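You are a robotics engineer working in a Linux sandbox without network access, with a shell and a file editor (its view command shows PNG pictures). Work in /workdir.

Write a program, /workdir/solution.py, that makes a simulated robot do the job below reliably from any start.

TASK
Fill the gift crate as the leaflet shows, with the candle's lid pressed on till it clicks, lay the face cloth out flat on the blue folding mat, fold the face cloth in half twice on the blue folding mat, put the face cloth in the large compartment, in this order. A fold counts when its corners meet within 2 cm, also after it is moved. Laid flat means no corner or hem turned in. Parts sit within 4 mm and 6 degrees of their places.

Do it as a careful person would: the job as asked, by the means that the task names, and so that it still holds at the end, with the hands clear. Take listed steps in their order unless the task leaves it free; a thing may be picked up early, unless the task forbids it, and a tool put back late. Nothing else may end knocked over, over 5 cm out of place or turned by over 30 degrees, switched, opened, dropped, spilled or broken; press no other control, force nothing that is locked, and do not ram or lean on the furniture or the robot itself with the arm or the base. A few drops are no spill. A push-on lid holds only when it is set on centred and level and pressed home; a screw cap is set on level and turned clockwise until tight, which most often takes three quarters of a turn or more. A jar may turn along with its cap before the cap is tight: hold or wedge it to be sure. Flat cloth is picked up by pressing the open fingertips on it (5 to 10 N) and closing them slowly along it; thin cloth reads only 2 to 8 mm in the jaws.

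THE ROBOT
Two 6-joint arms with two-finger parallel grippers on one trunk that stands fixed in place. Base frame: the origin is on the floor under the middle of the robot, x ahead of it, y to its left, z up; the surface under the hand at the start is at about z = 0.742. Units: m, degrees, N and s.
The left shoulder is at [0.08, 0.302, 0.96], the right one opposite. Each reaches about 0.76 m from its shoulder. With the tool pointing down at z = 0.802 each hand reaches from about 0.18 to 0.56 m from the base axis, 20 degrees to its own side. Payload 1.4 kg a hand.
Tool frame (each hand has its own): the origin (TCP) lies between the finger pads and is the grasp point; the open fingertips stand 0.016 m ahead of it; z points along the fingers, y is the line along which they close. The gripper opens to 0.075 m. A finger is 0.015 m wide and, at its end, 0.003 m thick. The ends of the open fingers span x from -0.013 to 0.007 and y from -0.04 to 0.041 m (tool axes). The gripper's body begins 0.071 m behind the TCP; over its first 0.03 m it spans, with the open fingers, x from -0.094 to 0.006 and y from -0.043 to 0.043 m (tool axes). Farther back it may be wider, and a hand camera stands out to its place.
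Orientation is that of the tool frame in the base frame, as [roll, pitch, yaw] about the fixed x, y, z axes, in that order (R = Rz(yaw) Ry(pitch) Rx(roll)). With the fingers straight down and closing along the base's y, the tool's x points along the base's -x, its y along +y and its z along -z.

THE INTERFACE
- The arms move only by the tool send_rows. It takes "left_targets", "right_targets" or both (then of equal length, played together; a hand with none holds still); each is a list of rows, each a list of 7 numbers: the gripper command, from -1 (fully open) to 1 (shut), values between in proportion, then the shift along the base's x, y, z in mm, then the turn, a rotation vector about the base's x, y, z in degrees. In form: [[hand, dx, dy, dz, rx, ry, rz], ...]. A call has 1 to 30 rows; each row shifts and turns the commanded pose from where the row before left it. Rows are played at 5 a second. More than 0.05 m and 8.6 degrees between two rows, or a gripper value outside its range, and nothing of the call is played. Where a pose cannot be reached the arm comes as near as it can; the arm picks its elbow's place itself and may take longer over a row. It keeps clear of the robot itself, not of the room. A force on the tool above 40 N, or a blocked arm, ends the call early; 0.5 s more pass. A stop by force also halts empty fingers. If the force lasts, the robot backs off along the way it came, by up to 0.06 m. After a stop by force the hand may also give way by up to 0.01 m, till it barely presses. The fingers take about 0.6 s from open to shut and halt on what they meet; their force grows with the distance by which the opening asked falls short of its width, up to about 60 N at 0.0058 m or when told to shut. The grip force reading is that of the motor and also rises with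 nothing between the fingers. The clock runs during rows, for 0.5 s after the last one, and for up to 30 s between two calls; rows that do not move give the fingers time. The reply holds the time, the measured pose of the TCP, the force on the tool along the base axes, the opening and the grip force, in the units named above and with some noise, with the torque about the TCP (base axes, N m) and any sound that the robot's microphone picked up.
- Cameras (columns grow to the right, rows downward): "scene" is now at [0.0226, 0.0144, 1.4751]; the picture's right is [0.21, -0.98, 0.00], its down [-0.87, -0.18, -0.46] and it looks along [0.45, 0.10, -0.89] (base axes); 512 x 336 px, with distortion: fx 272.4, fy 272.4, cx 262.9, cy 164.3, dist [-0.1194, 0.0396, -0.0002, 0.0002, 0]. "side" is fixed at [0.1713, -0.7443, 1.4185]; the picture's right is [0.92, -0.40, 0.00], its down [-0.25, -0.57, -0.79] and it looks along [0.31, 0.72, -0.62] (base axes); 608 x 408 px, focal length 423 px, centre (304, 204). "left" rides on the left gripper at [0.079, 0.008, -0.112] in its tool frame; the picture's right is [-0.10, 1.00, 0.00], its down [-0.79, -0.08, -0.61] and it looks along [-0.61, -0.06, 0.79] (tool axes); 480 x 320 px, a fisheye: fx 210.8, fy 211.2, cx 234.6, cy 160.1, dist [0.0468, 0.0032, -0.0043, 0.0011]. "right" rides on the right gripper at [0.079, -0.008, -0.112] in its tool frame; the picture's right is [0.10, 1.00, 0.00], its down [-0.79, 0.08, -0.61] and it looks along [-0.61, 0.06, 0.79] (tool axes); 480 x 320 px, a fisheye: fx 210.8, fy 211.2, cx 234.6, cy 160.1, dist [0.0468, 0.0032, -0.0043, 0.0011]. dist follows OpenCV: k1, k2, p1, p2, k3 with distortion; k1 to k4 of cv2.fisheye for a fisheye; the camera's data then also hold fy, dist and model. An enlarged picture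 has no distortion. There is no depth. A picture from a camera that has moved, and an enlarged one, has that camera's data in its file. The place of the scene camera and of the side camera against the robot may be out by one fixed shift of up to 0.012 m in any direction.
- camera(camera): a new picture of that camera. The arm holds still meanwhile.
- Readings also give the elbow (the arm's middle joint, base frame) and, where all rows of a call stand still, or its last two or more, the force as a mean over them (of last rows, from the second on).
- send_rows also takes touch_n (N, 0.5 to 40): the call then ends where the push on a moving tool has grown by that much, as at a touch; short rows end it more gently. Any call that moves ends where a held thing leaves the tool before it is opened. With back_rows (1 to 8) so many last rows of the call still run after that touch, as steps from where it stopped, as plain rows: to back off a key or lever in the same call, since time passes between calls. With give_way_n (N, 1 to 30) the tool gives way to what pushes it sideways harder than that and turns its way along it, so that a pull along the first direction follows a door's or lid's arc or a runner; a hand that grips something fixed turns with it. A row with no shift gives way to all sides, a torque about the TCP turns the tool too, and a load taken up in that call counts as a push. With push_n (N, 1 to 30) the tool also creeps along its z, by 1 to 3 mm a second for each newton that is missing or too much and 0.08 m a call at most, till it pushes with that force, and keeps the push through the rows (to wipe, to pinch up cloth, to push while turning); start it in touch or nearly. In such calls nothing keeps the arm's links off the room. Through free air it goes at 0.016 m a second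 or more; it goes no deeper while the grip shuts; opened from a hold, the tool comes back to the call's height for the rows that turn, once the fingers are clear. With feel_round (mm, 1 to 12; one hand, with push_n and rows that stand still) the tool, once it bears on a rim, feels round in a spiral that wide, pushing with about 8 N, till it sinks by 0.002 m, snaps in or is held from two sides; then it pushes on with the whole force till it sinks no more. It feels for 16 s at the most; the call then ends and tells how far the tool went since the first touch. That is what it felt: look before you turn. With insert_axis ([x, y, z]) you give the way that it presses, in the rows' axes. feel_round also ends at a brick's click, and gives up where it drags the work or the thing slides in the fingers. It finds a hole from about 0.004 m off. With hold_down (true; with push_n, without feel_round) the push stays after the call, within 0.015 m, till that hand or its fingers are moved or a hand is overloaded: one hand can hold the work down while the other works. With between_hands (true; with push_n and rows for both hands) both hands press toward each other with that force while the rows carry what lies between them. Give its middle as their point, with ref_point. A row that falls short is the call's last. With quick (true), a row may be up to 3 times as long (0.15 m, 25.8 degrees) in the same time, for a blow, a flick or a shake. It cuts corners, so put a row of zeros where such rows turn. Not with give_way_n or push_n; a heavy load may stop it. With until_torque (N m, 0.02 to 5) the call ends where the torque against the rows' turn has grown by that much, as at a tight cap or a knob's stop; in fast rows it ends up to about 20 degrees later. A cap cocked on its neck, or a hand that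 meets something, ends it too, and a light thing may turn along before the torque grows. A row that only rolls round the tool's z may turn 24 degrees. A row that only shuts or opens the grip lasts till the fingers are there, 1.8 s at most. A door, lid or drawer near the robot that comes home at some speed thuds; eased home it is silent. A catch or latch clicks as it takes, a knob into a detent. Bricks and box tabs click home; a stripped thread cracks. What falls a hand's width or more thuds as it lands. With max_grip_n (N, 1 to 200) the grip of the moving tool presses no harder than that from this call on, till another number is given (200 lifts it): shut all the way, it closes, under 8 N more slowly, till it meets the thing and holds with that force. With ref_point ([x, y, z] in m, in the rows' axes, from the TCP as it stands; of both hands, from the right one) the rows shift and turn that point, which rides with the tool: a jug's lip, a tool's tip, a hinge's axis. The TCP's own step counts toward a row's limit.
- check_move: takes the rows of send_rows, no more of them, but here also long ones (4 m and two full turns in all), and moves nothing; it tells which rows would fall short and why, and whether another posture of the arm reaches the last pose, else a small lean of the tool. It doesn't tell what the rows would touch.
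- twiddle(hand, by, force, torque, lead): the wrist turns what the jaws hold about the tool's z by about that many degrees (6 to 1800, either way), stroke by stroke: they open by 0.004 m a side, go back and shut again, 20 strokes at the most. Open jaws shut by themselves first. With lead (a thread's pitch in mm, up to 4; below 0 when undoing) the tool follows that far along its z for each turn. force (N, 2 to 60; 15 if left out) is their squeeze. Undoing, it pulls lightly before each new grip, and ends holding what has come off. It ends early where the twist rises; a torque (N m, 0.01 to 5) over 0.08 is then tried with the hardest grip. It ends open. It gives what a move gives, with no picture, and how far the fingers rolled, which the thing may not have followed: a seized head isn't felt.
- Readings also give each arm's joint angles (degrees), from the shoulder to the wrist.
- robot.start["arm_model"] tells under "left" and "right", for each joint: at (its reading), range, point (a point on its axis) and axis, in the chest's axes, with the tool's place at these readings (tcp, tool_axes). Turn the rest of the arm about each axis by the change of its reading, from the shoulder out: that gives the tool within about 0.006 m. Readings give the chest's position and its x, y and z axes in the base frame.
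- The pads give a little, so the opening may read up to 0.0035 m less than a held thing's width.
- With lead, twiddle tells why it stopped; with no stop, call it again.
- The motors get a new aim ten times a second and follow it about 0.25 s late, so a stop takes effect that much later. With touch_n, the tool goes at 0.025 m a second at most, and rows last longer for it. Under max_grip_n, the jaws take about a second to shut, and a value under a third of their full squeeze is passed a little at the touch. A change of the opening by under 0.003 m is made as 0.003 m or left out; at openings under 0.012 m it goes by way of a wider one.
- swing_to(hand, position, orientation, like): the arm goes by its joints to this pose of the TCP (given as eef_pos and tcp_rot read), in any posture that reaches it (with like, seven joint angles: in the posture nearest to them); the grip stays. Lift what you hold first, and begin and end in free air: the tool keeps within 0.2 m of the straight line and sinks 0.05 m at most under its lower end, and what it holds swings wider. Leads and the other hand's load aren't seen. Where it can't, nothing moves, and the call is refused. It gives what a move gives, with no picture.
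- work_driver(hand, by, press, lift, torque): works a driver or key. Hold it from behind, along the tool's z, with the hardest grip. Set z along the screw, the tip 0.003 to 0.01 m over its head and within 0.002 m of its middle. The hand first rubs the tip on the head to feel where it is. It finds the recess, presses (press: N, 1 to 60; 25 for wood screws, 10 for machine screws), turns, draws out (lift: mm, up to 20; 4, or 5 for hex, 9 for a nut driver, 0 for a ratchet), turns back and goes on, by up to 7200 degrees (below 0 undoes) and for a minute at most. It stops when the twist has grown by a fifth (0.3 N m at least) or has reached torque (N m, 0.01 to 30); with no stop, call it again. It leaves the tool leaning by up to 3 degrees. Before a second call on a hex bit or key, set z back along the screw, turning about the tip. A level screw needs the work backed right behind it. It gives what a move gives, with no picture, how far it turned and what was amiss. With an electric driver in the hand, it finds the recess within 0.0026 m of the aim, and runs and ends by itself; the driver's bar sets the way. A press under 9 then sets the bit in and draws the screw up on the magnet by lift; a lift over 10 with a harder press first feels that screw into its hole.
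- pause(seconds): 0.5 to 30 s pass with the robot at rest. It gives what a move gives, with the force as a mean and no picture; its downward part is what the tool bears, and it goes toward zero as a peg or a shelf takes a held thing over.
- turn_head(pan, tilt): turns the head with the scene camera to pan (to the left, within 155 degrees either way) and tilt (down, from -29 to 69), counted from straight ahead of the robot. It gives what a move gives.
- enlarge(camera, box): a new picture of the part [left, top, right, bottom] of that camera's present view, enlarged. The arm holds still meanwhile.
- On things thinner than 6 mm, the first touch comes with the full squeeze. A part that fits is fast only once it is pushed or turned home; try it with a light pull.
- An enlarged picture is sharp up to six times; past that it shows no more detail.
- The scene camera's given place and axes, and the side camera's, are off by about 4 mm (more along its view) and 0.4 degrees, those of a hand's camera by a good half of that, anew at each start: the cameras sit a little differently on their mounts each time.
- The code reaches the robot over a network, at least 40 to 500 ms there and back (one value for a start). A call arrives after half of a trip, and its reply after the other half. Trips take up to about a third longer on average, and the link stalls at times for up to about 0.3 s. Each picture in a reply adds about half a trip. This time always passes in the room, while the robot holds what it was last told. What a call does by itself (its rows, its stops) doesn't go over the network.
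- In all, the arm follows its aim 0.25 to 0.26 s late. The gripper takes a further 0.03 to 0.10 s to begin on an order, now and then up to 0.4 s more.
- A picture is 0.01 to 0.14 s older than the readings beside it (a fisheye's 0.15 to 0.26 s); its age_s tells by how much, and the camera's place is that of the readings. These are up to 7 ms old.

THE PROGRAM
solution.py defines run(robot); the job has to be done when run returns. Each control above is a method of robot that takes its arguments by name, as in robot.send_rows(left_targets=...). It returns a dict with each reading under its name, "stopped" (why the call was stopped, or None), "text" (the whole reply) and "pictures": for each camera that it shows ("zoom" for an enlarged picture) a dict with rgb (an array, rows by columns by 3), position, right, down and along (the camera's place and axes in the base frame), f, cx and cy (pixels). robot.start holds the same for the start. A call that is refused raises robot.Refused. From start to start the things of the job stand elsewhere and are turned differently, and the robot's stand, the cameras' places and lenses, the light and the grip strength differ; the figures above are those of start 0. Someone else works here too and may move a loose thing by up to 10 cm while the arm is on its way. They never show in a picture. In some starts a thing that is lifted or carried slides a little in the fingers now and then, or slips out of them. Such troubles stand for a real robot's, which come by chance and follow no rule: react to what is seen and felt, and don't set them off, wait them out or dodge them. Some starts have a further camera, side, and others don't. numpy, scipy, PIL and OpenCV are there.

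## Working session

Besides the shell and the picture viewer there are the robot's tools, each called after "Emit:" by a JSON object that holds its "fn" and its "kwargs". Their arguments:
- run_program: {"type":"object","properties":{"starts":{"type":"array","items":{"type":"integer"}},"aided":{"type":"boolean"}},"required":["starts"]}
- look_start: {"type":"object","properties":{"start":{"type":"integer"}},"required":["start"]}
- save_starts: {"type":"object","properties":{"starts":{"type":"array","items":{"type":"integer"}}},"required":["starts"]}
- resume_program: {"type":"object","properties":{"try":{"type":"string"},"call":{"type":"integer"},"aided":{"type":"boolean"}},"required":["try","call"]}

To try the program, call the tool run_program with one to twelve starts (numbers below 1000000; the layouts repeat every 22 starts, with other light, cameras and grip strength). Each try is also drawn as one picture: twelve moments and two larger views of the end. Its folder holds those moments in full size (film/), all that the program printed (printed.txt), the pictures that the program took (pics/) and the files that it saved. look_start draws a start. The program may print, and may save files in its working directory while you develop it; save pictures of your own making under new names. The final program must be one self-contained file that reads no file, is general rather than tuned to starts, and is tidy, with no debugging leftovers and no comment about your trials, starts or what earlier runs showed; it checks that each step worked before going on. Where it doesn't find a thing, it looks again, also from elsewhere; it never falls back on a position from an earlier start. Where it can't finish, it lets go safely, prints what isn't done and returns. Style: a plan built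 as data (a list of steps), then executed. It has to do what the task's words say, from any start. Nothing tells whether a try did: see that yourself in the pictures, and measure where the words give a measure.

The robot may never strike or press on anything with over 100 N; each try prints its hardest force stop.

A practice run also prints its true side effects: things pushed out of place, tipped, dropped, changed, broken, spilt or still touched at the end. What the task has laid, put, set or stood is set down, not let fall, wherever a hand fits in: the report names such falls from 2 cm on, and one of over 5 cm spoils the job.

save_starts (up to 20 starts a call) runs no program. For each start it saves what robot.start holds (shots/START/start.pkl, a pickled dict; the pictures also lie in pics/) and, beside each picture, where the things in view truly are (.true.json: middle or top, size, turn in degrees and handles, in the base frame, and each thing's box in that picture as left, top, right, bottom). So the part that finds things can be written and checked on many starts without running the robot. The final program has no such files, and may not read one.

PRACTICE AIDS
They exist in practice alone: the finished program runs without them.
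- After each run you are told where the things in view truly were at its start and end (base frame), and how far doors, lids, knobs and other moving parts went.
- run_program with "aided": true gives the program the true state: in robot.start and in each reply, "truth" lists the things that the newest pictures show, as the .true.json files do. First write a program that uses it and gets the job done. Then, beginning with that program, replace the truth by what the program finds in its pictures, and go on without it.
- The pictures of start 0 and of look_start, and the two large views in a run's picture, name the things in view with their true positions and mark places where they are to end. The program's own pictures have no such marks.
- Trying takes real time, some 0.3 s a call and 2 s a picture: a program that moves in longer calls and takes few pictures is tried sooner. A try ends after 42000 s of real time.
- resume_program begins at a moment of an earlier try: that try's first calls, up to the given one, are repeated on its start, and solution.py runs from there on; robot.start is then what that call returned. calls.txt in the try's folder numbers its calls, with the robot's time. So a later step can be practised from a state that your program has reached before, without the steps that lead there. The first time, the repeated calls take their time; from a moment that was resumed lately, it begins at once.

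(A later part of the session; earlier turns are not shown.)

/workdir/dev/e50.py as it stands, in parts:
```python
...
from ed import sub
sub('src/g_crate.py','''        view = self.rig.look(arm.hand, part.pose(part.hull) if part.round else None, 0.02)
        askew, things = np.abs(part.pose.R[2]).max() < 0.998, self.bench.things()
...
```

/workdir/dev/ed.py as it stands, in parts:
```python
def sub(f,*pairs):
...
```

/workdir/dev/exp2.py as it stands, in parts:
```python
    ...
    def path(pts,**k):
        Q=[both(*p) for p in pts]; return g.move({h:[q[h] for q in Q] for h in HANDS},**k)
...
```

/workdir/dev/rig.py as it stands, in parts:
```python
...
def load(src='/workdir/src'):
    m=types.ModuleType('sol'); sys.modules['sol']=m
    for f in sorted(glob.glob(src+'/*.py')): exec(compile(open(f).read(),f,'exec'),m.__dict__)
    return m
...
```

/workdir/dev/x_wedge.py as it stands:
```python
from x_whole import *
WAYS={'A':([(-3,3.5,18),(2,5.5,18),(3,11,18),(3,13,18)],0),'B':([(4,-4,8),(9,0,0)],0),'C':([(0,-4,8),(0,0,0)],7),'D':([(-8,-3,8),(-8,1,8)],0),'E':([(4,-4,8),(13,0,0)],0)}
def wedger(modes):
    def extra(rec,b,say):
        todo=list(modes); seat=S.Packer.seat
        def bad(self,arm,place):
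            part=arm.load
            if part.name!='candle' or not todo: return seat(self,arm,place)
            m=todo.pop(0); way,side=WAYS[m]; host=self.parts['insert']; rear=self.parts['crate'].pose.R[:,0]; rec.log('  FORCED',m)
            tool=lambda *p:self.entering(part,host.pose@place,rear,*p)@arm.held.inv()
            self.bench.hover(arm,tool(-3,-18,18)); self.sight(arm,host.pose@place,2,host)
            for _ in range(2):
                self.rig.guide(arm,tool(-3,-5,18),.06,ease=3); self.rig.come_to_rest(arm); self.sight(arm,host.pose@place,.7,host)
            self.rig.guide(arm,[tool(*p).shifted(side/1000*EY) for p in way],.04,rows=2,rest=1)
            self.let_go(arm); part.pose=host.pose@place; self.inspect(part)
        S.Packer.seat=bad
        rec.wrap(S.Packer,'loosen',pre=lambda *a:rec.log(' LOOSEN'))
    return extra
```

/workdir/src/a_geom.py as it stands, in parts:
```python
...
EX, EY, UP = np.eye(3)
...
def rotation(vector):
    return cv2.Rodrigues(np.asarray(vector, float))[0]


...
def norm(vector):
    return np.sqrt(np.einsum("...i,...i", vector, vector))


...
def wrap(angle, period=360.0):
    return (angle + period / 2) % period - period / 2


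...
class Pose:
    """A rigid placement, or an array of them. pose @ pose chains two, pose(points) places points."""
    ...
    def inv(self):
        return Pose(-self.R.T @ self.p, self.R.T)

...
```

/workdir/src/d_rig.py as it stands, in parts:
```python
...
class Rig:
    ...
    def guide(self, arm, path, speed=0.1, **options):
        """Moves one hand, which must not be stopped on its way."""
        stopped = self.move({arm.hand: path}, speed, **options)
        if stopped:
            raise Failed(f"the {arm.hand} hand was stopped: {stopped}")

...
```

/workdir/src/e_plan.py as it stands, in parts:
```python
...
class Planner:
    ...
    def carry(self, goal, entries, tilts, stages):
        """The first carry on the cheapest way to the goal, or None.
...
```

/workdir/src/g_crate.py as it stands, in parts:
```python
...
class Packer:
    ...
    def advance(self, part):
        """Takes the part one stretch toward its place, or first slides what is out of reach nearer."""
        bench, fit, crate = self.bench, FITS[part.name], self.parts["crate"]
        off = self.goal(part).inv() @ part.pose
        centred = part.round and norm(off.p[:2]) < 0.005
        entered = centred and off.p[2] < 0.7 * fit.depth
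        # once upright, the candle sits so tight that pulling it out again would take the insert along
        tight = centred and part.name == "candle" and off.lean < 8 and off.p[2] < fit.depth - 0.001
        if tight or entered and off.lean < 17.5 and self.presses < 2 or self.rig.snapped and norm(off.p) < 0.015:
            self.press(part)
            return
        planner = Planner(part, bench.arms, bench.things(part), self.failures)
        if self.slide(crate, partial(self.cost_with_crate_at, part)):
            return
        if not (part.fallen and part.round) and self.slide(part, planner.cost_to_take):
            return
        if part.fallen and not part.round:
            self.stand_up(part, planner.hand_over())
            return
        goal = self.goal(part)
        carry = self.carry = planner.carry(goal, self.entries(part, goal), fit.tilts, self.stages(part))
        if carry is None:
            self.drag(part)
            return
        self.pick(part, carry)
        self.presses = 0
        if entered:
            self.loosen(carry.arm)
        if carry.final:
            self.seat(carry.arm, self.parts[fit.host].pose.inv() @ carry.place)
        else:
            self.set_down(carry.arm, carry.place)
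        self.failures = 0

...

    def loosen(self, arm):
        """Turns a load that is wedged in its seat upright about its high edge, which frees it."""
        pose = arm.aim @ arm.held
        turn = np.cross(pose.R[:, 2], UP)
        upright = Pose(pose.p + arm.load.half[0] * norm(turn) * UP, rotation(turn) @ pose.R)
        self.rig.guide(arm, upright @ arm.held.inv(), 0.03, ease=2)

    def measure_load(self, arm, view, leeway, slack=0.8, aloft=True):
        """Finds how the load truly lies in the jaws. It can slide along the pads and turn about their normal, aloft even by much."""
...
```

```bash
cd /workdir; python3 dev/wstory.py 054 800; grep -n "HOLES" src/c_parts.py | head -3; tail -25 runs/055_start874/log.txt | cut -c1-200
```

```text
054_start770 0 #81 FORCED B | 17/17(q0.82) | 17/18(q0.82) | 18/19(q0.81) | #88 LET_GO | 46/51(q0.57) | #94 PRINT candle: the candle is not seen in its place | 46/51(q0.60) | 84/51(q0.62) | 87/51(q0.37) | #134 PRINT candle: the candle is no longer where it was | 84/51(q0.54) | 47/51(q0.63) | 86/51(q0.53) | 85/51(q0.47) | #176 PRINT candle: the candle is no longer where it was | 86/51(q0.55) | 34/51(q0.55) | 87/51(q0.55) | #218 PRINT candle: the candle is no longer where it was | 86/51(q0.53) | 35/51(q0.55) | 86/51(q0.53) | #260 PRINT candle: the candle is no longer where it was | 86/51(q0.48) | 46/51(q0.62) | 92/51(q0.54) | 86/51(q0.38) | 85/51(q0.44) | #302 PRINT candle: the candle is no longer where it was | 84/51(q0.47) | 36/51(q0.55) | 95/51(q0.48) | #341 PRINT candle: the candle is not to be seen | 8

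054_start771 1 #103 FORCED A | 17/18(q0.87) | 18/19(q0.90) | #110 LET_GO | 20/19(q0.90) | #116 PRESS | 20/19(q0.84) | 29/29(q0.87) | #126 PICK candle right hd -30 tilt 25 -> hd 40 tilt 55 tip [ 6.5  0.  28. ] w 0. | 28/29(q0.91) | #130 SET_DOWN | 17/8(q0.46) | #133 LET_GO | #135 PICK candle right hd 40 tilt 41 -> hd -10 tilt 40 tip [ 3.6  0.  24. ] w 0. | 0/0(q0.80) | #139 FORCED A | 17/18(q0.84) | 18/19(q0.79) | #146 LET_GO | 42/42(q0.91) | #152 PICK candle right hd 0 tilt 37 -> hd 80 tilt -5 tip [-4.9  0.  28. ] w 0.03 | 42/42(q0.76) | #156 SET_DOWN | 0/1(q0.87) | #159 LET_GO | #161 PICK candle right hd 40 tilt 40 -> hd -9 tilt 40 tip [ 3.6  0.  24. ] w 0.0 | 0/0(q0.84) | #165 SEAT | 17/18(q0.84) | 0/1(q0.76) | #173 LET_GO | 1/1(q0.92) | #179 HOME | #179 PRINT All steps are done.

054_start773 3 #87 FORCED C | 17/18(q0.80) | 18/19(q0.85) | #94 LET_GO | 33/33(q0.91) | #100 PICK candle right hd -90 tilt 2 -> hd -1 tilt 35 tip [ 2.7  0.  38. ] w 0.0 | 32/33(q0.88) | #104 FORCED A | 17/18(q0.87) | 18/18(q0.88) | 17/18(q0.91) | #111 LET_GO | 20/19(q0.93) | #117 PRESS | 20/19(q0.85) | 22/24(q0.73) | #127 PICK candle right hd 0 tilt 13 -> hd 40 tilt 35 tip [ 2.7  0.  28. ] w 0.03 | 24/24(q0.87) | #131 SEAT | 17/17(q0.83) | 18/19(q0.83) | 0/1(q0.70) | 1/2(q0.74) | 18/19(q0.82) | 1/1(q0.69) | #149 LET_GO | 1/1(q0.93) | #155 HOME | #155 PRINT All steps are done.

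054_start776 6 #108 FORCED D | 17/18(q0.89) | 18/19(q0.92) | #115 LET_GO | 44/45(q0.76) | #121 PICK candle right hd -0 tilt 21 -> hd 60 tilt 65 tip [ 6.5  0.  38. ] w 0.0 | 45/45(q0.86) | #125 SET_DOWN | 2/3(q0.83) | #128 LET_GO | #130 PICK candle right hd 50 tilt 40 -> hd 0 tilt 40 tip [ 3.6  0.  28. ] w 0.03 | 0/0(q0.80) | #134 FORCED A | 17/18(q0.89) | 18/19(q0.91) | #141 LET_GO | 21/20(q0.87) | #147 PRESS | 20/20(q0.84) | 25/25(q0.92) | #157 PICK candle right hd -9 tilt 25 -> hd 50 tilt 50 tip [ 5.5  0.  38. ] w 0.0 | 25/25(q0.90) | #161 SET_DOWN | 2/4(q0.80) | #164 LET_GO | #166 PICK candle right hd 50 tilt 40 -> hd -2 tilt 40 tip [ 3.6  0.  28. ] w 0.0 | 0/0(q0.82) | #170 SEAT | 17/18(q0.92) | 18/19(q0.87) | 0/1(q0.83) | #182 LET_GO | 0/1(q0.94) | #188 HOME | #188 PRINT All steps are done.

054_start779 9 #120 FORCED D | 16/17(q0.86) | 18/19(q0.88) | #127 LET_GO | 34/34(q0.89) | #133 PICK candle right hd -8 tilt 21 -> hd 40 tilt 55 tip [ 6.5  0.  38. ] w 0.0 | 33/34(q0.86) | #137 SET_DOWN | 2/3(q0.84) | #140 LET_GO | #142 PICK candle right hd 40 tilt 35 -> hd 0 tilt 35 tip [ 2.7  0.  28. ] w 0.03 | 0/0(q0.78) | #146 FORCED B | 16/17(q0.88) | 17/18(q0.85) | 18/19(q0.86) | #153 LET_GO | 31/31(q0.82) | #159 PICK candle right hd -9 tilt 66 -> hd -0 tilt 35 tip [ 2.7  0.  38. ] w 0.0 | 30/31(q0.79) | #163 SEAT | 17/17(q0.89) | 18/19(q0.91) | 17/17(q0.90) | 9/10(q0.85) | 12/14(q0.81) | 14/15(q0.73) | 18/20(q0.80) | 1/2(q0.77) | 0/1(q0.76) | #183 LET_GO | 1/1(q0.91) | #189 PRESS | 1/1(q0.81) | 1/0(q0.94) | #199 HOME | #199 PRINT All steps are done.

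054_start780 10 #93 FORCED B | 17/18(q0.87) | 18/19(q0.88) | #100 LET_GO | 28/28(q0.82) | #106 PICK candle right hd -8 tilt 68 -> hd -9 tilt 40 tip [ 3.6  0.  38. ] w 0.0 | 27/28(q0.81) | #110 FORCED C | 17/17(q0.90) | 18/18(q0.91) | 18/18(q0.93) | #117 LET_GO | 29/29(q0.93) | #123 PICK candle right hd -81 tilt 11 -> hd -9 tilt 40 tip [ 3.6  0.  28. ] w 0. | 28/29(q0.86) | #127 SEAT | 19/20(q0.82) | 18/19(q0.82) | 0/2(q0.77) | #135 LET_GO | 2/2(q0.94) | #141 HOME | #141 PRINT All steps are done.

054_start783 13 #117 FORCED A | 17/18(q0.86) | 18/19(q0.85) | #124 LET_GO | 20/20(q0.88) | #130 PRESS | 20/20(q0.87) | 24/24(q0.91) | #140 PICK candle right hd -32 tilt 31 -> hd 30 tilt 55 tip [ 6.5  0.  28. ] w 0. | 23/24(q0.85) | #144 SET_DOWN | 2/4(q0.72) | #147 LET_GO | #149 PICK candle right hd 30 tilt 45 -> hd -11 tilt 45 tip [ 4.6  0.  24. ] w 0. | 0/0(q0.80) | #153 SEAT | 17/18(q0.85) | 18/19(q0.84) | 0/1(q0.72) | 0/0(q0.66) | #161 LET_GO | 0/0(q0.93) | #167 PRESS | 0/0(q0.85) | 2/1(q0.93) | #177 HOME | #177 PRINT All steps are done.

054_start786 16 #107 FORCED A | 17/18(q0.87) | 18/19(q0.85) | #114 LET_GO | 20/19(q0.88) | #120 PRESS | 20/19(q0.85) | 24/23(q0.88) | #130 PICK candle right hd -9 tilt 26 -> hd 40 tilt 50 tip [ 5.5  0.  28. ] w 0.0 | 23/23(q0.90) | #134 SET_DOWN | 0/1(q0.76) | #137 LET_GO | #139 PICK candle right hd 40 tilt 40 -> hd -10 tilt 40 tip [ 3.6  0.  24. ] w 0. | 0/0(q0.81) | #143 FORCED B | 17/18(q0.84) | 18/19(q0.85) | #150 LET_GO | 3/3(q0.90) | #156 PICK candle right hd -30 tilt 37 -> hd -10 tilt 40 tip [ 3.6  0.  24. ] w 0 | 2/3(q0.91) | #160 SEAT | 16/17(q0.70) | #162 PRINT candle: the insert is no longer where it was | #164 SET_DOWN | #165 PRINT candle: a hand was stopped on its way: stopped in row 8 (right hand): | #167 SET_DOWN | 8/18(q0.32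) | #170 LET_GO | 3/0(q0.13) | 157/0(q0.33) | #217 PRINT candle: t

054_start791 21 #93 FORCED E | 16/17(q0.90) | 18/19(q0.88) | #100 LET_GO | 3/3(q0.94) | #106 PRESS | 3/3(q0.83) | 1/0(q0.93) | #116 HOME | #116 PRINT All steps are done.

054_start805 13 #118 FORCED B | 17/18(q0.85) | 18/19(q0.88) | #125 LET_GO | 3/3(q0.92) | #131 PICK candle right hd -12 tilt 41 -> hd -11 tilt 45 tip [ 4.6  0.  28. ] w 0 | 3/3(q0.91) | #135 FORCED A | 17/18(q0.88) | 18/19(q0.86) | #142 LET_GO | 20/20(q0.88) | #148 PRESS | 20/20(q0.86) | 35/51(q0.49) | #158 PRINT candle: the candle is not seen in its place | 51/51(q0.86) | #165 PICK candle right hd 24 tilt 29 -> hd 150 tilt -10 tip [ 6.5  0.  24. ] w 0 | 49/51(q0.85) | #169 SET_DOWN | 84/92(q0.75) | #172 LET_GO | #174 PICK candle left hd -30 tilt 50 -> hd -150 tilt -40 tip [-6.5  0.  24. ] w  | 90/90(q0.77) | #178 SET_DOWN | 0/0(q0.68) | #181 LET_GO | #183 PICK candle right hd 30 tilt 46 -> hd -12 tilt 45 tip [ 4.6  0.  28. ] w 0. | 0/0(q0.86) | #187 SEAT | 18/19(q0.85) | 0/1(q0.70) | 0/0(q0.67) | #195 LET

054_start827 13 #182 FORCED E | 17/18(q0.89) | 18/19(q0.87) | #189 LET_GO | 44/46(q0.57) | #195 PRINT candle: the candle is not seen in its place | 44/46(q0.60) | #231 PRINT candle: the candle is not to be seen | 44/46(q0.60) | 90/46(q0.53) | #268 PRINT candle: the candle is not to be seen | 44/46(q0.59) | 84/46(q0.50) | 107/46(q0.64) | 80/46(q0.28) | 82/46(q0.56) | #310 PRINT candle: the candle is no longer where it was | 84/46(q0.45) | 44/46(q0.60) | 91/46(q0.54) | 82/46(q0.29) | #353 PRINT candle: the candle is no longer where it was | 84/46(q0.54) | 44/46(q0.60) | 84/46(q0.75) | 102/46(q0.42) | #396 PRINT candle: the candle is no longer where it was | 97/46(q0.50) | 44/46(q0.59) | 86/46(q0.50) | #435 PRINT candle: the candle is not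 to be seen | 97/46(q0.50) | 44/46(q0.56) | 85/46(q0.53) | 80/46(q0.28)

054_start849 13 #117 FORCED C | 17/18(q0.90) | 18/19(q0.89) | #124 LET_GO | 30/30(q0.88) | #130 PICK candle right hd -81 tilt 35 -> hd 30 tilt 65 tip [ 6.5  0.  38. ] w 0. | 29/30(q0.87) | #135 SET_DOWN | 25/25(q0.65) | #138 LET_GO | #140 PICK candle right hd 30 tilt 45 -> hd -20 tilt 45 tip [ 4.6  0.  28. ] w 0. | 0/0(q0.82) | #144 FORCED A | 16/18(q0.90) | 25/28(q0.88) | #151 LET_GO | 36/55(q0.29) | #157 PRINT candle: the candle is not seen in its place | 36/55(q0.30) | 49/55(q0.77) | 93/55(q0.73) | #171 PICK candle right hd -13 tilt 31 -> hd 150 tilt -10 tip [ 6.5  0.  38. ] w  | 52/55(q0.78) | #175 SET_DOWN | 74/93(q0.57) | #179 LET_GO | #181 PICK candle left hd -30 tilt 50 -> hd -150 tilt -40 tip [-6.5  0.  24. ] w  | 90/90(q0.75) | #185 SET_DOWN | 0/1(q0.64) | #188 LET_GO | #190 PICK candle right hd

134:HOLES = {"shower gel": (-74.2, 14.8), "lotion": (-38.6, 14.8), "lip balm": (-8.0, 9.8),
149:             rims=[cylinder(radius, (12, 26), x) for x, radius in HOLES.values()],
150:             holes=[cylinder(radius, (12, 60), x) for x, radius in HOLES.values()]),
[123 156s]  FIND insert
[124 156s]    track insert q 0.90 moved [-0.  0.  0.] 0.0° err [ 69.8 223.   -1.6] yaw 13.3 lean 179.8/0
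[124 156s]  STAND_UP
[124 156s] PRINT insert: there is no way to take the insert as it lies
[124 156s]  FREE_HANDS
[125 162s]  FIND crate
[126 162s]    track crate q 0.92 moved [ 0. -0. -0.] 0.0° err [ 0.7  0.1 -1.4] yaw -0.0 lean 0.0/0
[129 162s]    spot shower gel q 0.82 err [ 0.5  0.2 -0.2] lean 0.0/0
[129 162s]    spot shower gel q 0.81 err [ 0.6  0.1 -0.2] lean 0.0/0
[129 162s]    spot lotion q 0.73 err [ 0.6  0.2 -0.1] lean 0.0/0
[129 162s]    spot lotion q 0.75 err [ 0.6  0.1 -0.1] lean 0.0/0
[129 162s]    spot lip balm q 0.78 err [ 0.3 -0.1 -0.2] lean 0.0/0
[129 162s]    spot lip balm q 0.76 err [ 0.2 -0.2 -0.2] lean 0.0/0
[129 162s]    spot bath salts q 0.83 err [ 0.2 -0.1 -0.1] lean 0.0/0
[129 162s]    spot bath salts q 0.83 err [ 0.1 -0.3 -0.1] lean 0.0/0
[129 162s]    spot candle q 0.86 err [ 0.6  0.4 -0.3] lean 0.0/0
[129 162s]    spot candle q 0.84 err [ 0.6  0.3 -0.3] lean 0.0/0
[129 162s]    spot lid q 0.93 err [-0.3  0.2  0.6] lean 0.0/0
[129 162s]    spot lid q 0.95 err [-0.3  0.3  0.5] lean 0.0/0
[129 162s]  FIND insert
[130 162s]    track insert q 0.90 moved [-0.  0.  0.] 0.0° err [ 69.8 223.   -1.6] yaw 13.3 lean 179.8/0
[130 162s]  STAND_UP
[130 162s] PRINT insert: there is no way to take the insert as it lies
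[130 162s] QUIT
[130 162s] END wall 237 cpu 68
```

```bash
cd /workdir; python3 - <<'EOF'
import sys; sys.path.insert(0,'dev')
from ed import sub
sub('src/g_crate.py',
'''        centred = part.round and norm(off.p[:2]) < 0.005
        entered = centred and off.p[2] < 0.7 * fit.depth
        # once upright, the candle sits so tight that pulling it out again would take the insert along
        tight = centred and part.name == "candle" and off.lean < 8 and off.p[2] < fit.depth - 0.001
        if tight or entered and off.lean < 17.5 and self.presses < 2 or self.rig.snapped and norm(off.p) < 0.015:
''',
'''        entered = part.round and norm(off.p[:2]) < 0.005 and off.lean < 22.5
        # unless it leans far, the candle sits so tight that pulling it out again would take the insert along
        tight = part.name == "candle" and off.p[2] < fit.depth - 0.001
        if entered and (tight or off.p[2] < 0.7 * fit.depth and self.presses < 2) or self.rig.snapped and norm(off.p) < 0.015:
''',
'''        if entered:
            self.loosen(carry.arm)
''','',
'''    def loosen(self, arm):
        """Turns a load that is wedged in its seat upright about its high edge, which frees it."""
        pose = arm.aim @ arm.held
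        turn = np.cross(pose.R[:, 2], UP)
        upright = Pose(pose.p + arm.load.half[0] * norm(turn) * UP, rotation(turn) @ pose.R)
        self.rig.guide(arm, upright @ arm.held.inv(), 0.03, ease=2)

''','')
sub('dev/x_wedge.py',"""        rec.wrap(S.Packer,'loosen',pre=lambda *a:rec.log(' LOOSEN'))
""","")
EOF
grep -n "FORCED\|PRINT\|PICK\|SEAT\|SET_DOWN\|LET_GO\|SLIDE" runs/055_start874/log.txt | cut -c1-220 | head -30; grep -n "FORCED\|PRINT\|PICK\|SEAT\|SET_DOWN\|LET_GO\|SLIDE" runs/055_start937/log.txt | cut -c1-260 | head -30
```

```text
19:[23 24s]  PICK divider right hd 16 tilt 10 -> hd -90 tilt 10 tip [-37.1   0.   34. ] w 0.006 final True
25:[27 35s]  SEAT
58:[39 49s]  LET_GO
67:[44 54s]  SLIDE insert right [-76.6  -6.   20. ] [ 0.79 -0.31 -0.54] [-97.1 -70.5   0. ] to [ 0.639 -0.556  0.739] 72
75:[51 74s]  PICK insert right hd -6 tilt 43 -> hd 30 tilt 42 tip [-8.  -4.1 16. ] w 0.032 final False
81:[55 82s]  SET_DOWN
83:[56 85s] PRINT insert: a hand was stopped on its way: stopped in row 10 (right hand): the held thing left the tool; the commanded pose is now the measured one
219:[76 92s] PRINT insert: there is no way to take the insert as it lies
238:[82 113s] PRINT insert: there is no way to take the insert as it lies
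257:[88 119s] PRINT insert: there is no way to take the insert as it lies
276:[94 125s] PRINT insert: there is no way to take the insert as it lies
295:[100 131s] PRINT insert: there is no way to take the insert as it lies
314:[106 137s] PRINT insert: there is no way to take the insert as it lies
333:[112 143s] PRINT insert: there is no way to take the insert as it lies
352:[118 149s] PRINT insert: there is no way to take the insert as it lies
371:[124 156s] PRINT insert: there is no way to take the insert as it lies
390:[130 162s] PRINT insert: there is no way to take the insert as it lies
15:[23 24s]  SLIDE crate right [-107.1    0.3   30. ] [ 0.25 -0.06 -0.97] [-42.   0.   0.] to [ 0.475 -0.387  0.739] 0
23:[30 39s]  PICK divider right hd -5 tilt 20 -> hd 120 tilt 20 tip [-35.2   0.   34. ] w 0.006 final False
29:[34 46s]  SET_DOWN
36:[38 55s]  LET_GO
39:[40 56s]  PICK divider right hd 120 tilt -20 -> hd 90 tilt -20 tip [-41.5   0.   34. ] w 0.006 final True
45:[44 64s]  SEAT
94:[62 80s]  LET_GO
103:[67 86s]  SLIDE insert right [64.4  2.6 20. ] [ 0.74 -0.21 -0.64] [-97.1 -70.5   0. ] to [ 0.672 -0.534  0.74 ] -159
111:[74 103s]  PICK insert right hd 20 tilt 47 -> hd 60 tilt 48 tip [70.  0. 12.] w 0.052 final False
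117:[78 110s]  SET_DOWN
122:[81 118s]  LET_GO
125:[83 120s]  PICK insert right hd -30 tilt 25 -> hd -1 tilt 25 tip [-8.   0.8 16. ] w 0.032 final True
131:[87 129s]  SEAT
153:[95 140s]  LET_GO
173:[104 145s]  PICK candle left hd 0 tilt 35 -> hd -50 tilt 35 tip [ 2.7  0.  24. ] w 0.038 final False
179:[108 156s]  SET_DOWN
184:[111 162s]  LET_GO
187:[113 164s]  PICK candle right hd 30 tilt 45 -> hd -11 tilt 45 tip [ 4.6  0.  28. ] w 0.038 final True
193:[117 173s]   FORCED C
195:[118 175s] PRINT candle: a hand was stopped on its way: stopped in row 5 (right hand): the held thing left the tool; the commanded pose is now the measured one
269:[155 206s]  PICK candle right hd 30 tilt 45 -> hd -11 tilt 45 tip [ 4.6  0.  28. ] w 0.038 final True
275:[159 217s]   FORCED A
293:[166 227s]  LET_GO
338:[172 232s]  PICK candle right hd -11 tilt 24 -> hd -11 tilt 45 tip [ 4.6  0.  28. ] w 0.038 final True
351:[175 238s] PRINT candle: the candle is no longer where it was
403:[190 243s]  PICK candle right hd -11 tilt 24 -> hd -11 tilt 45 tip [ 4.6  0.  28. ] w 0.038 final True
416:[193 252s] PRINT candle: the candle is no longer where it was
495:[209 257s]  PICK candle right hd -11 tilt 24 -> hd -11 tilt 45 tip [ 4.6  0.  28. ] w 0.038 final True
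508:[212 266s] PRINT candle: the candle is no longer where it was
521:[220 271s]  PICK candle right hd -11 tilt 41 -> hd 70 tilt 60 tip [ 6.5  0.  38. ] w 0.0352 final False
```

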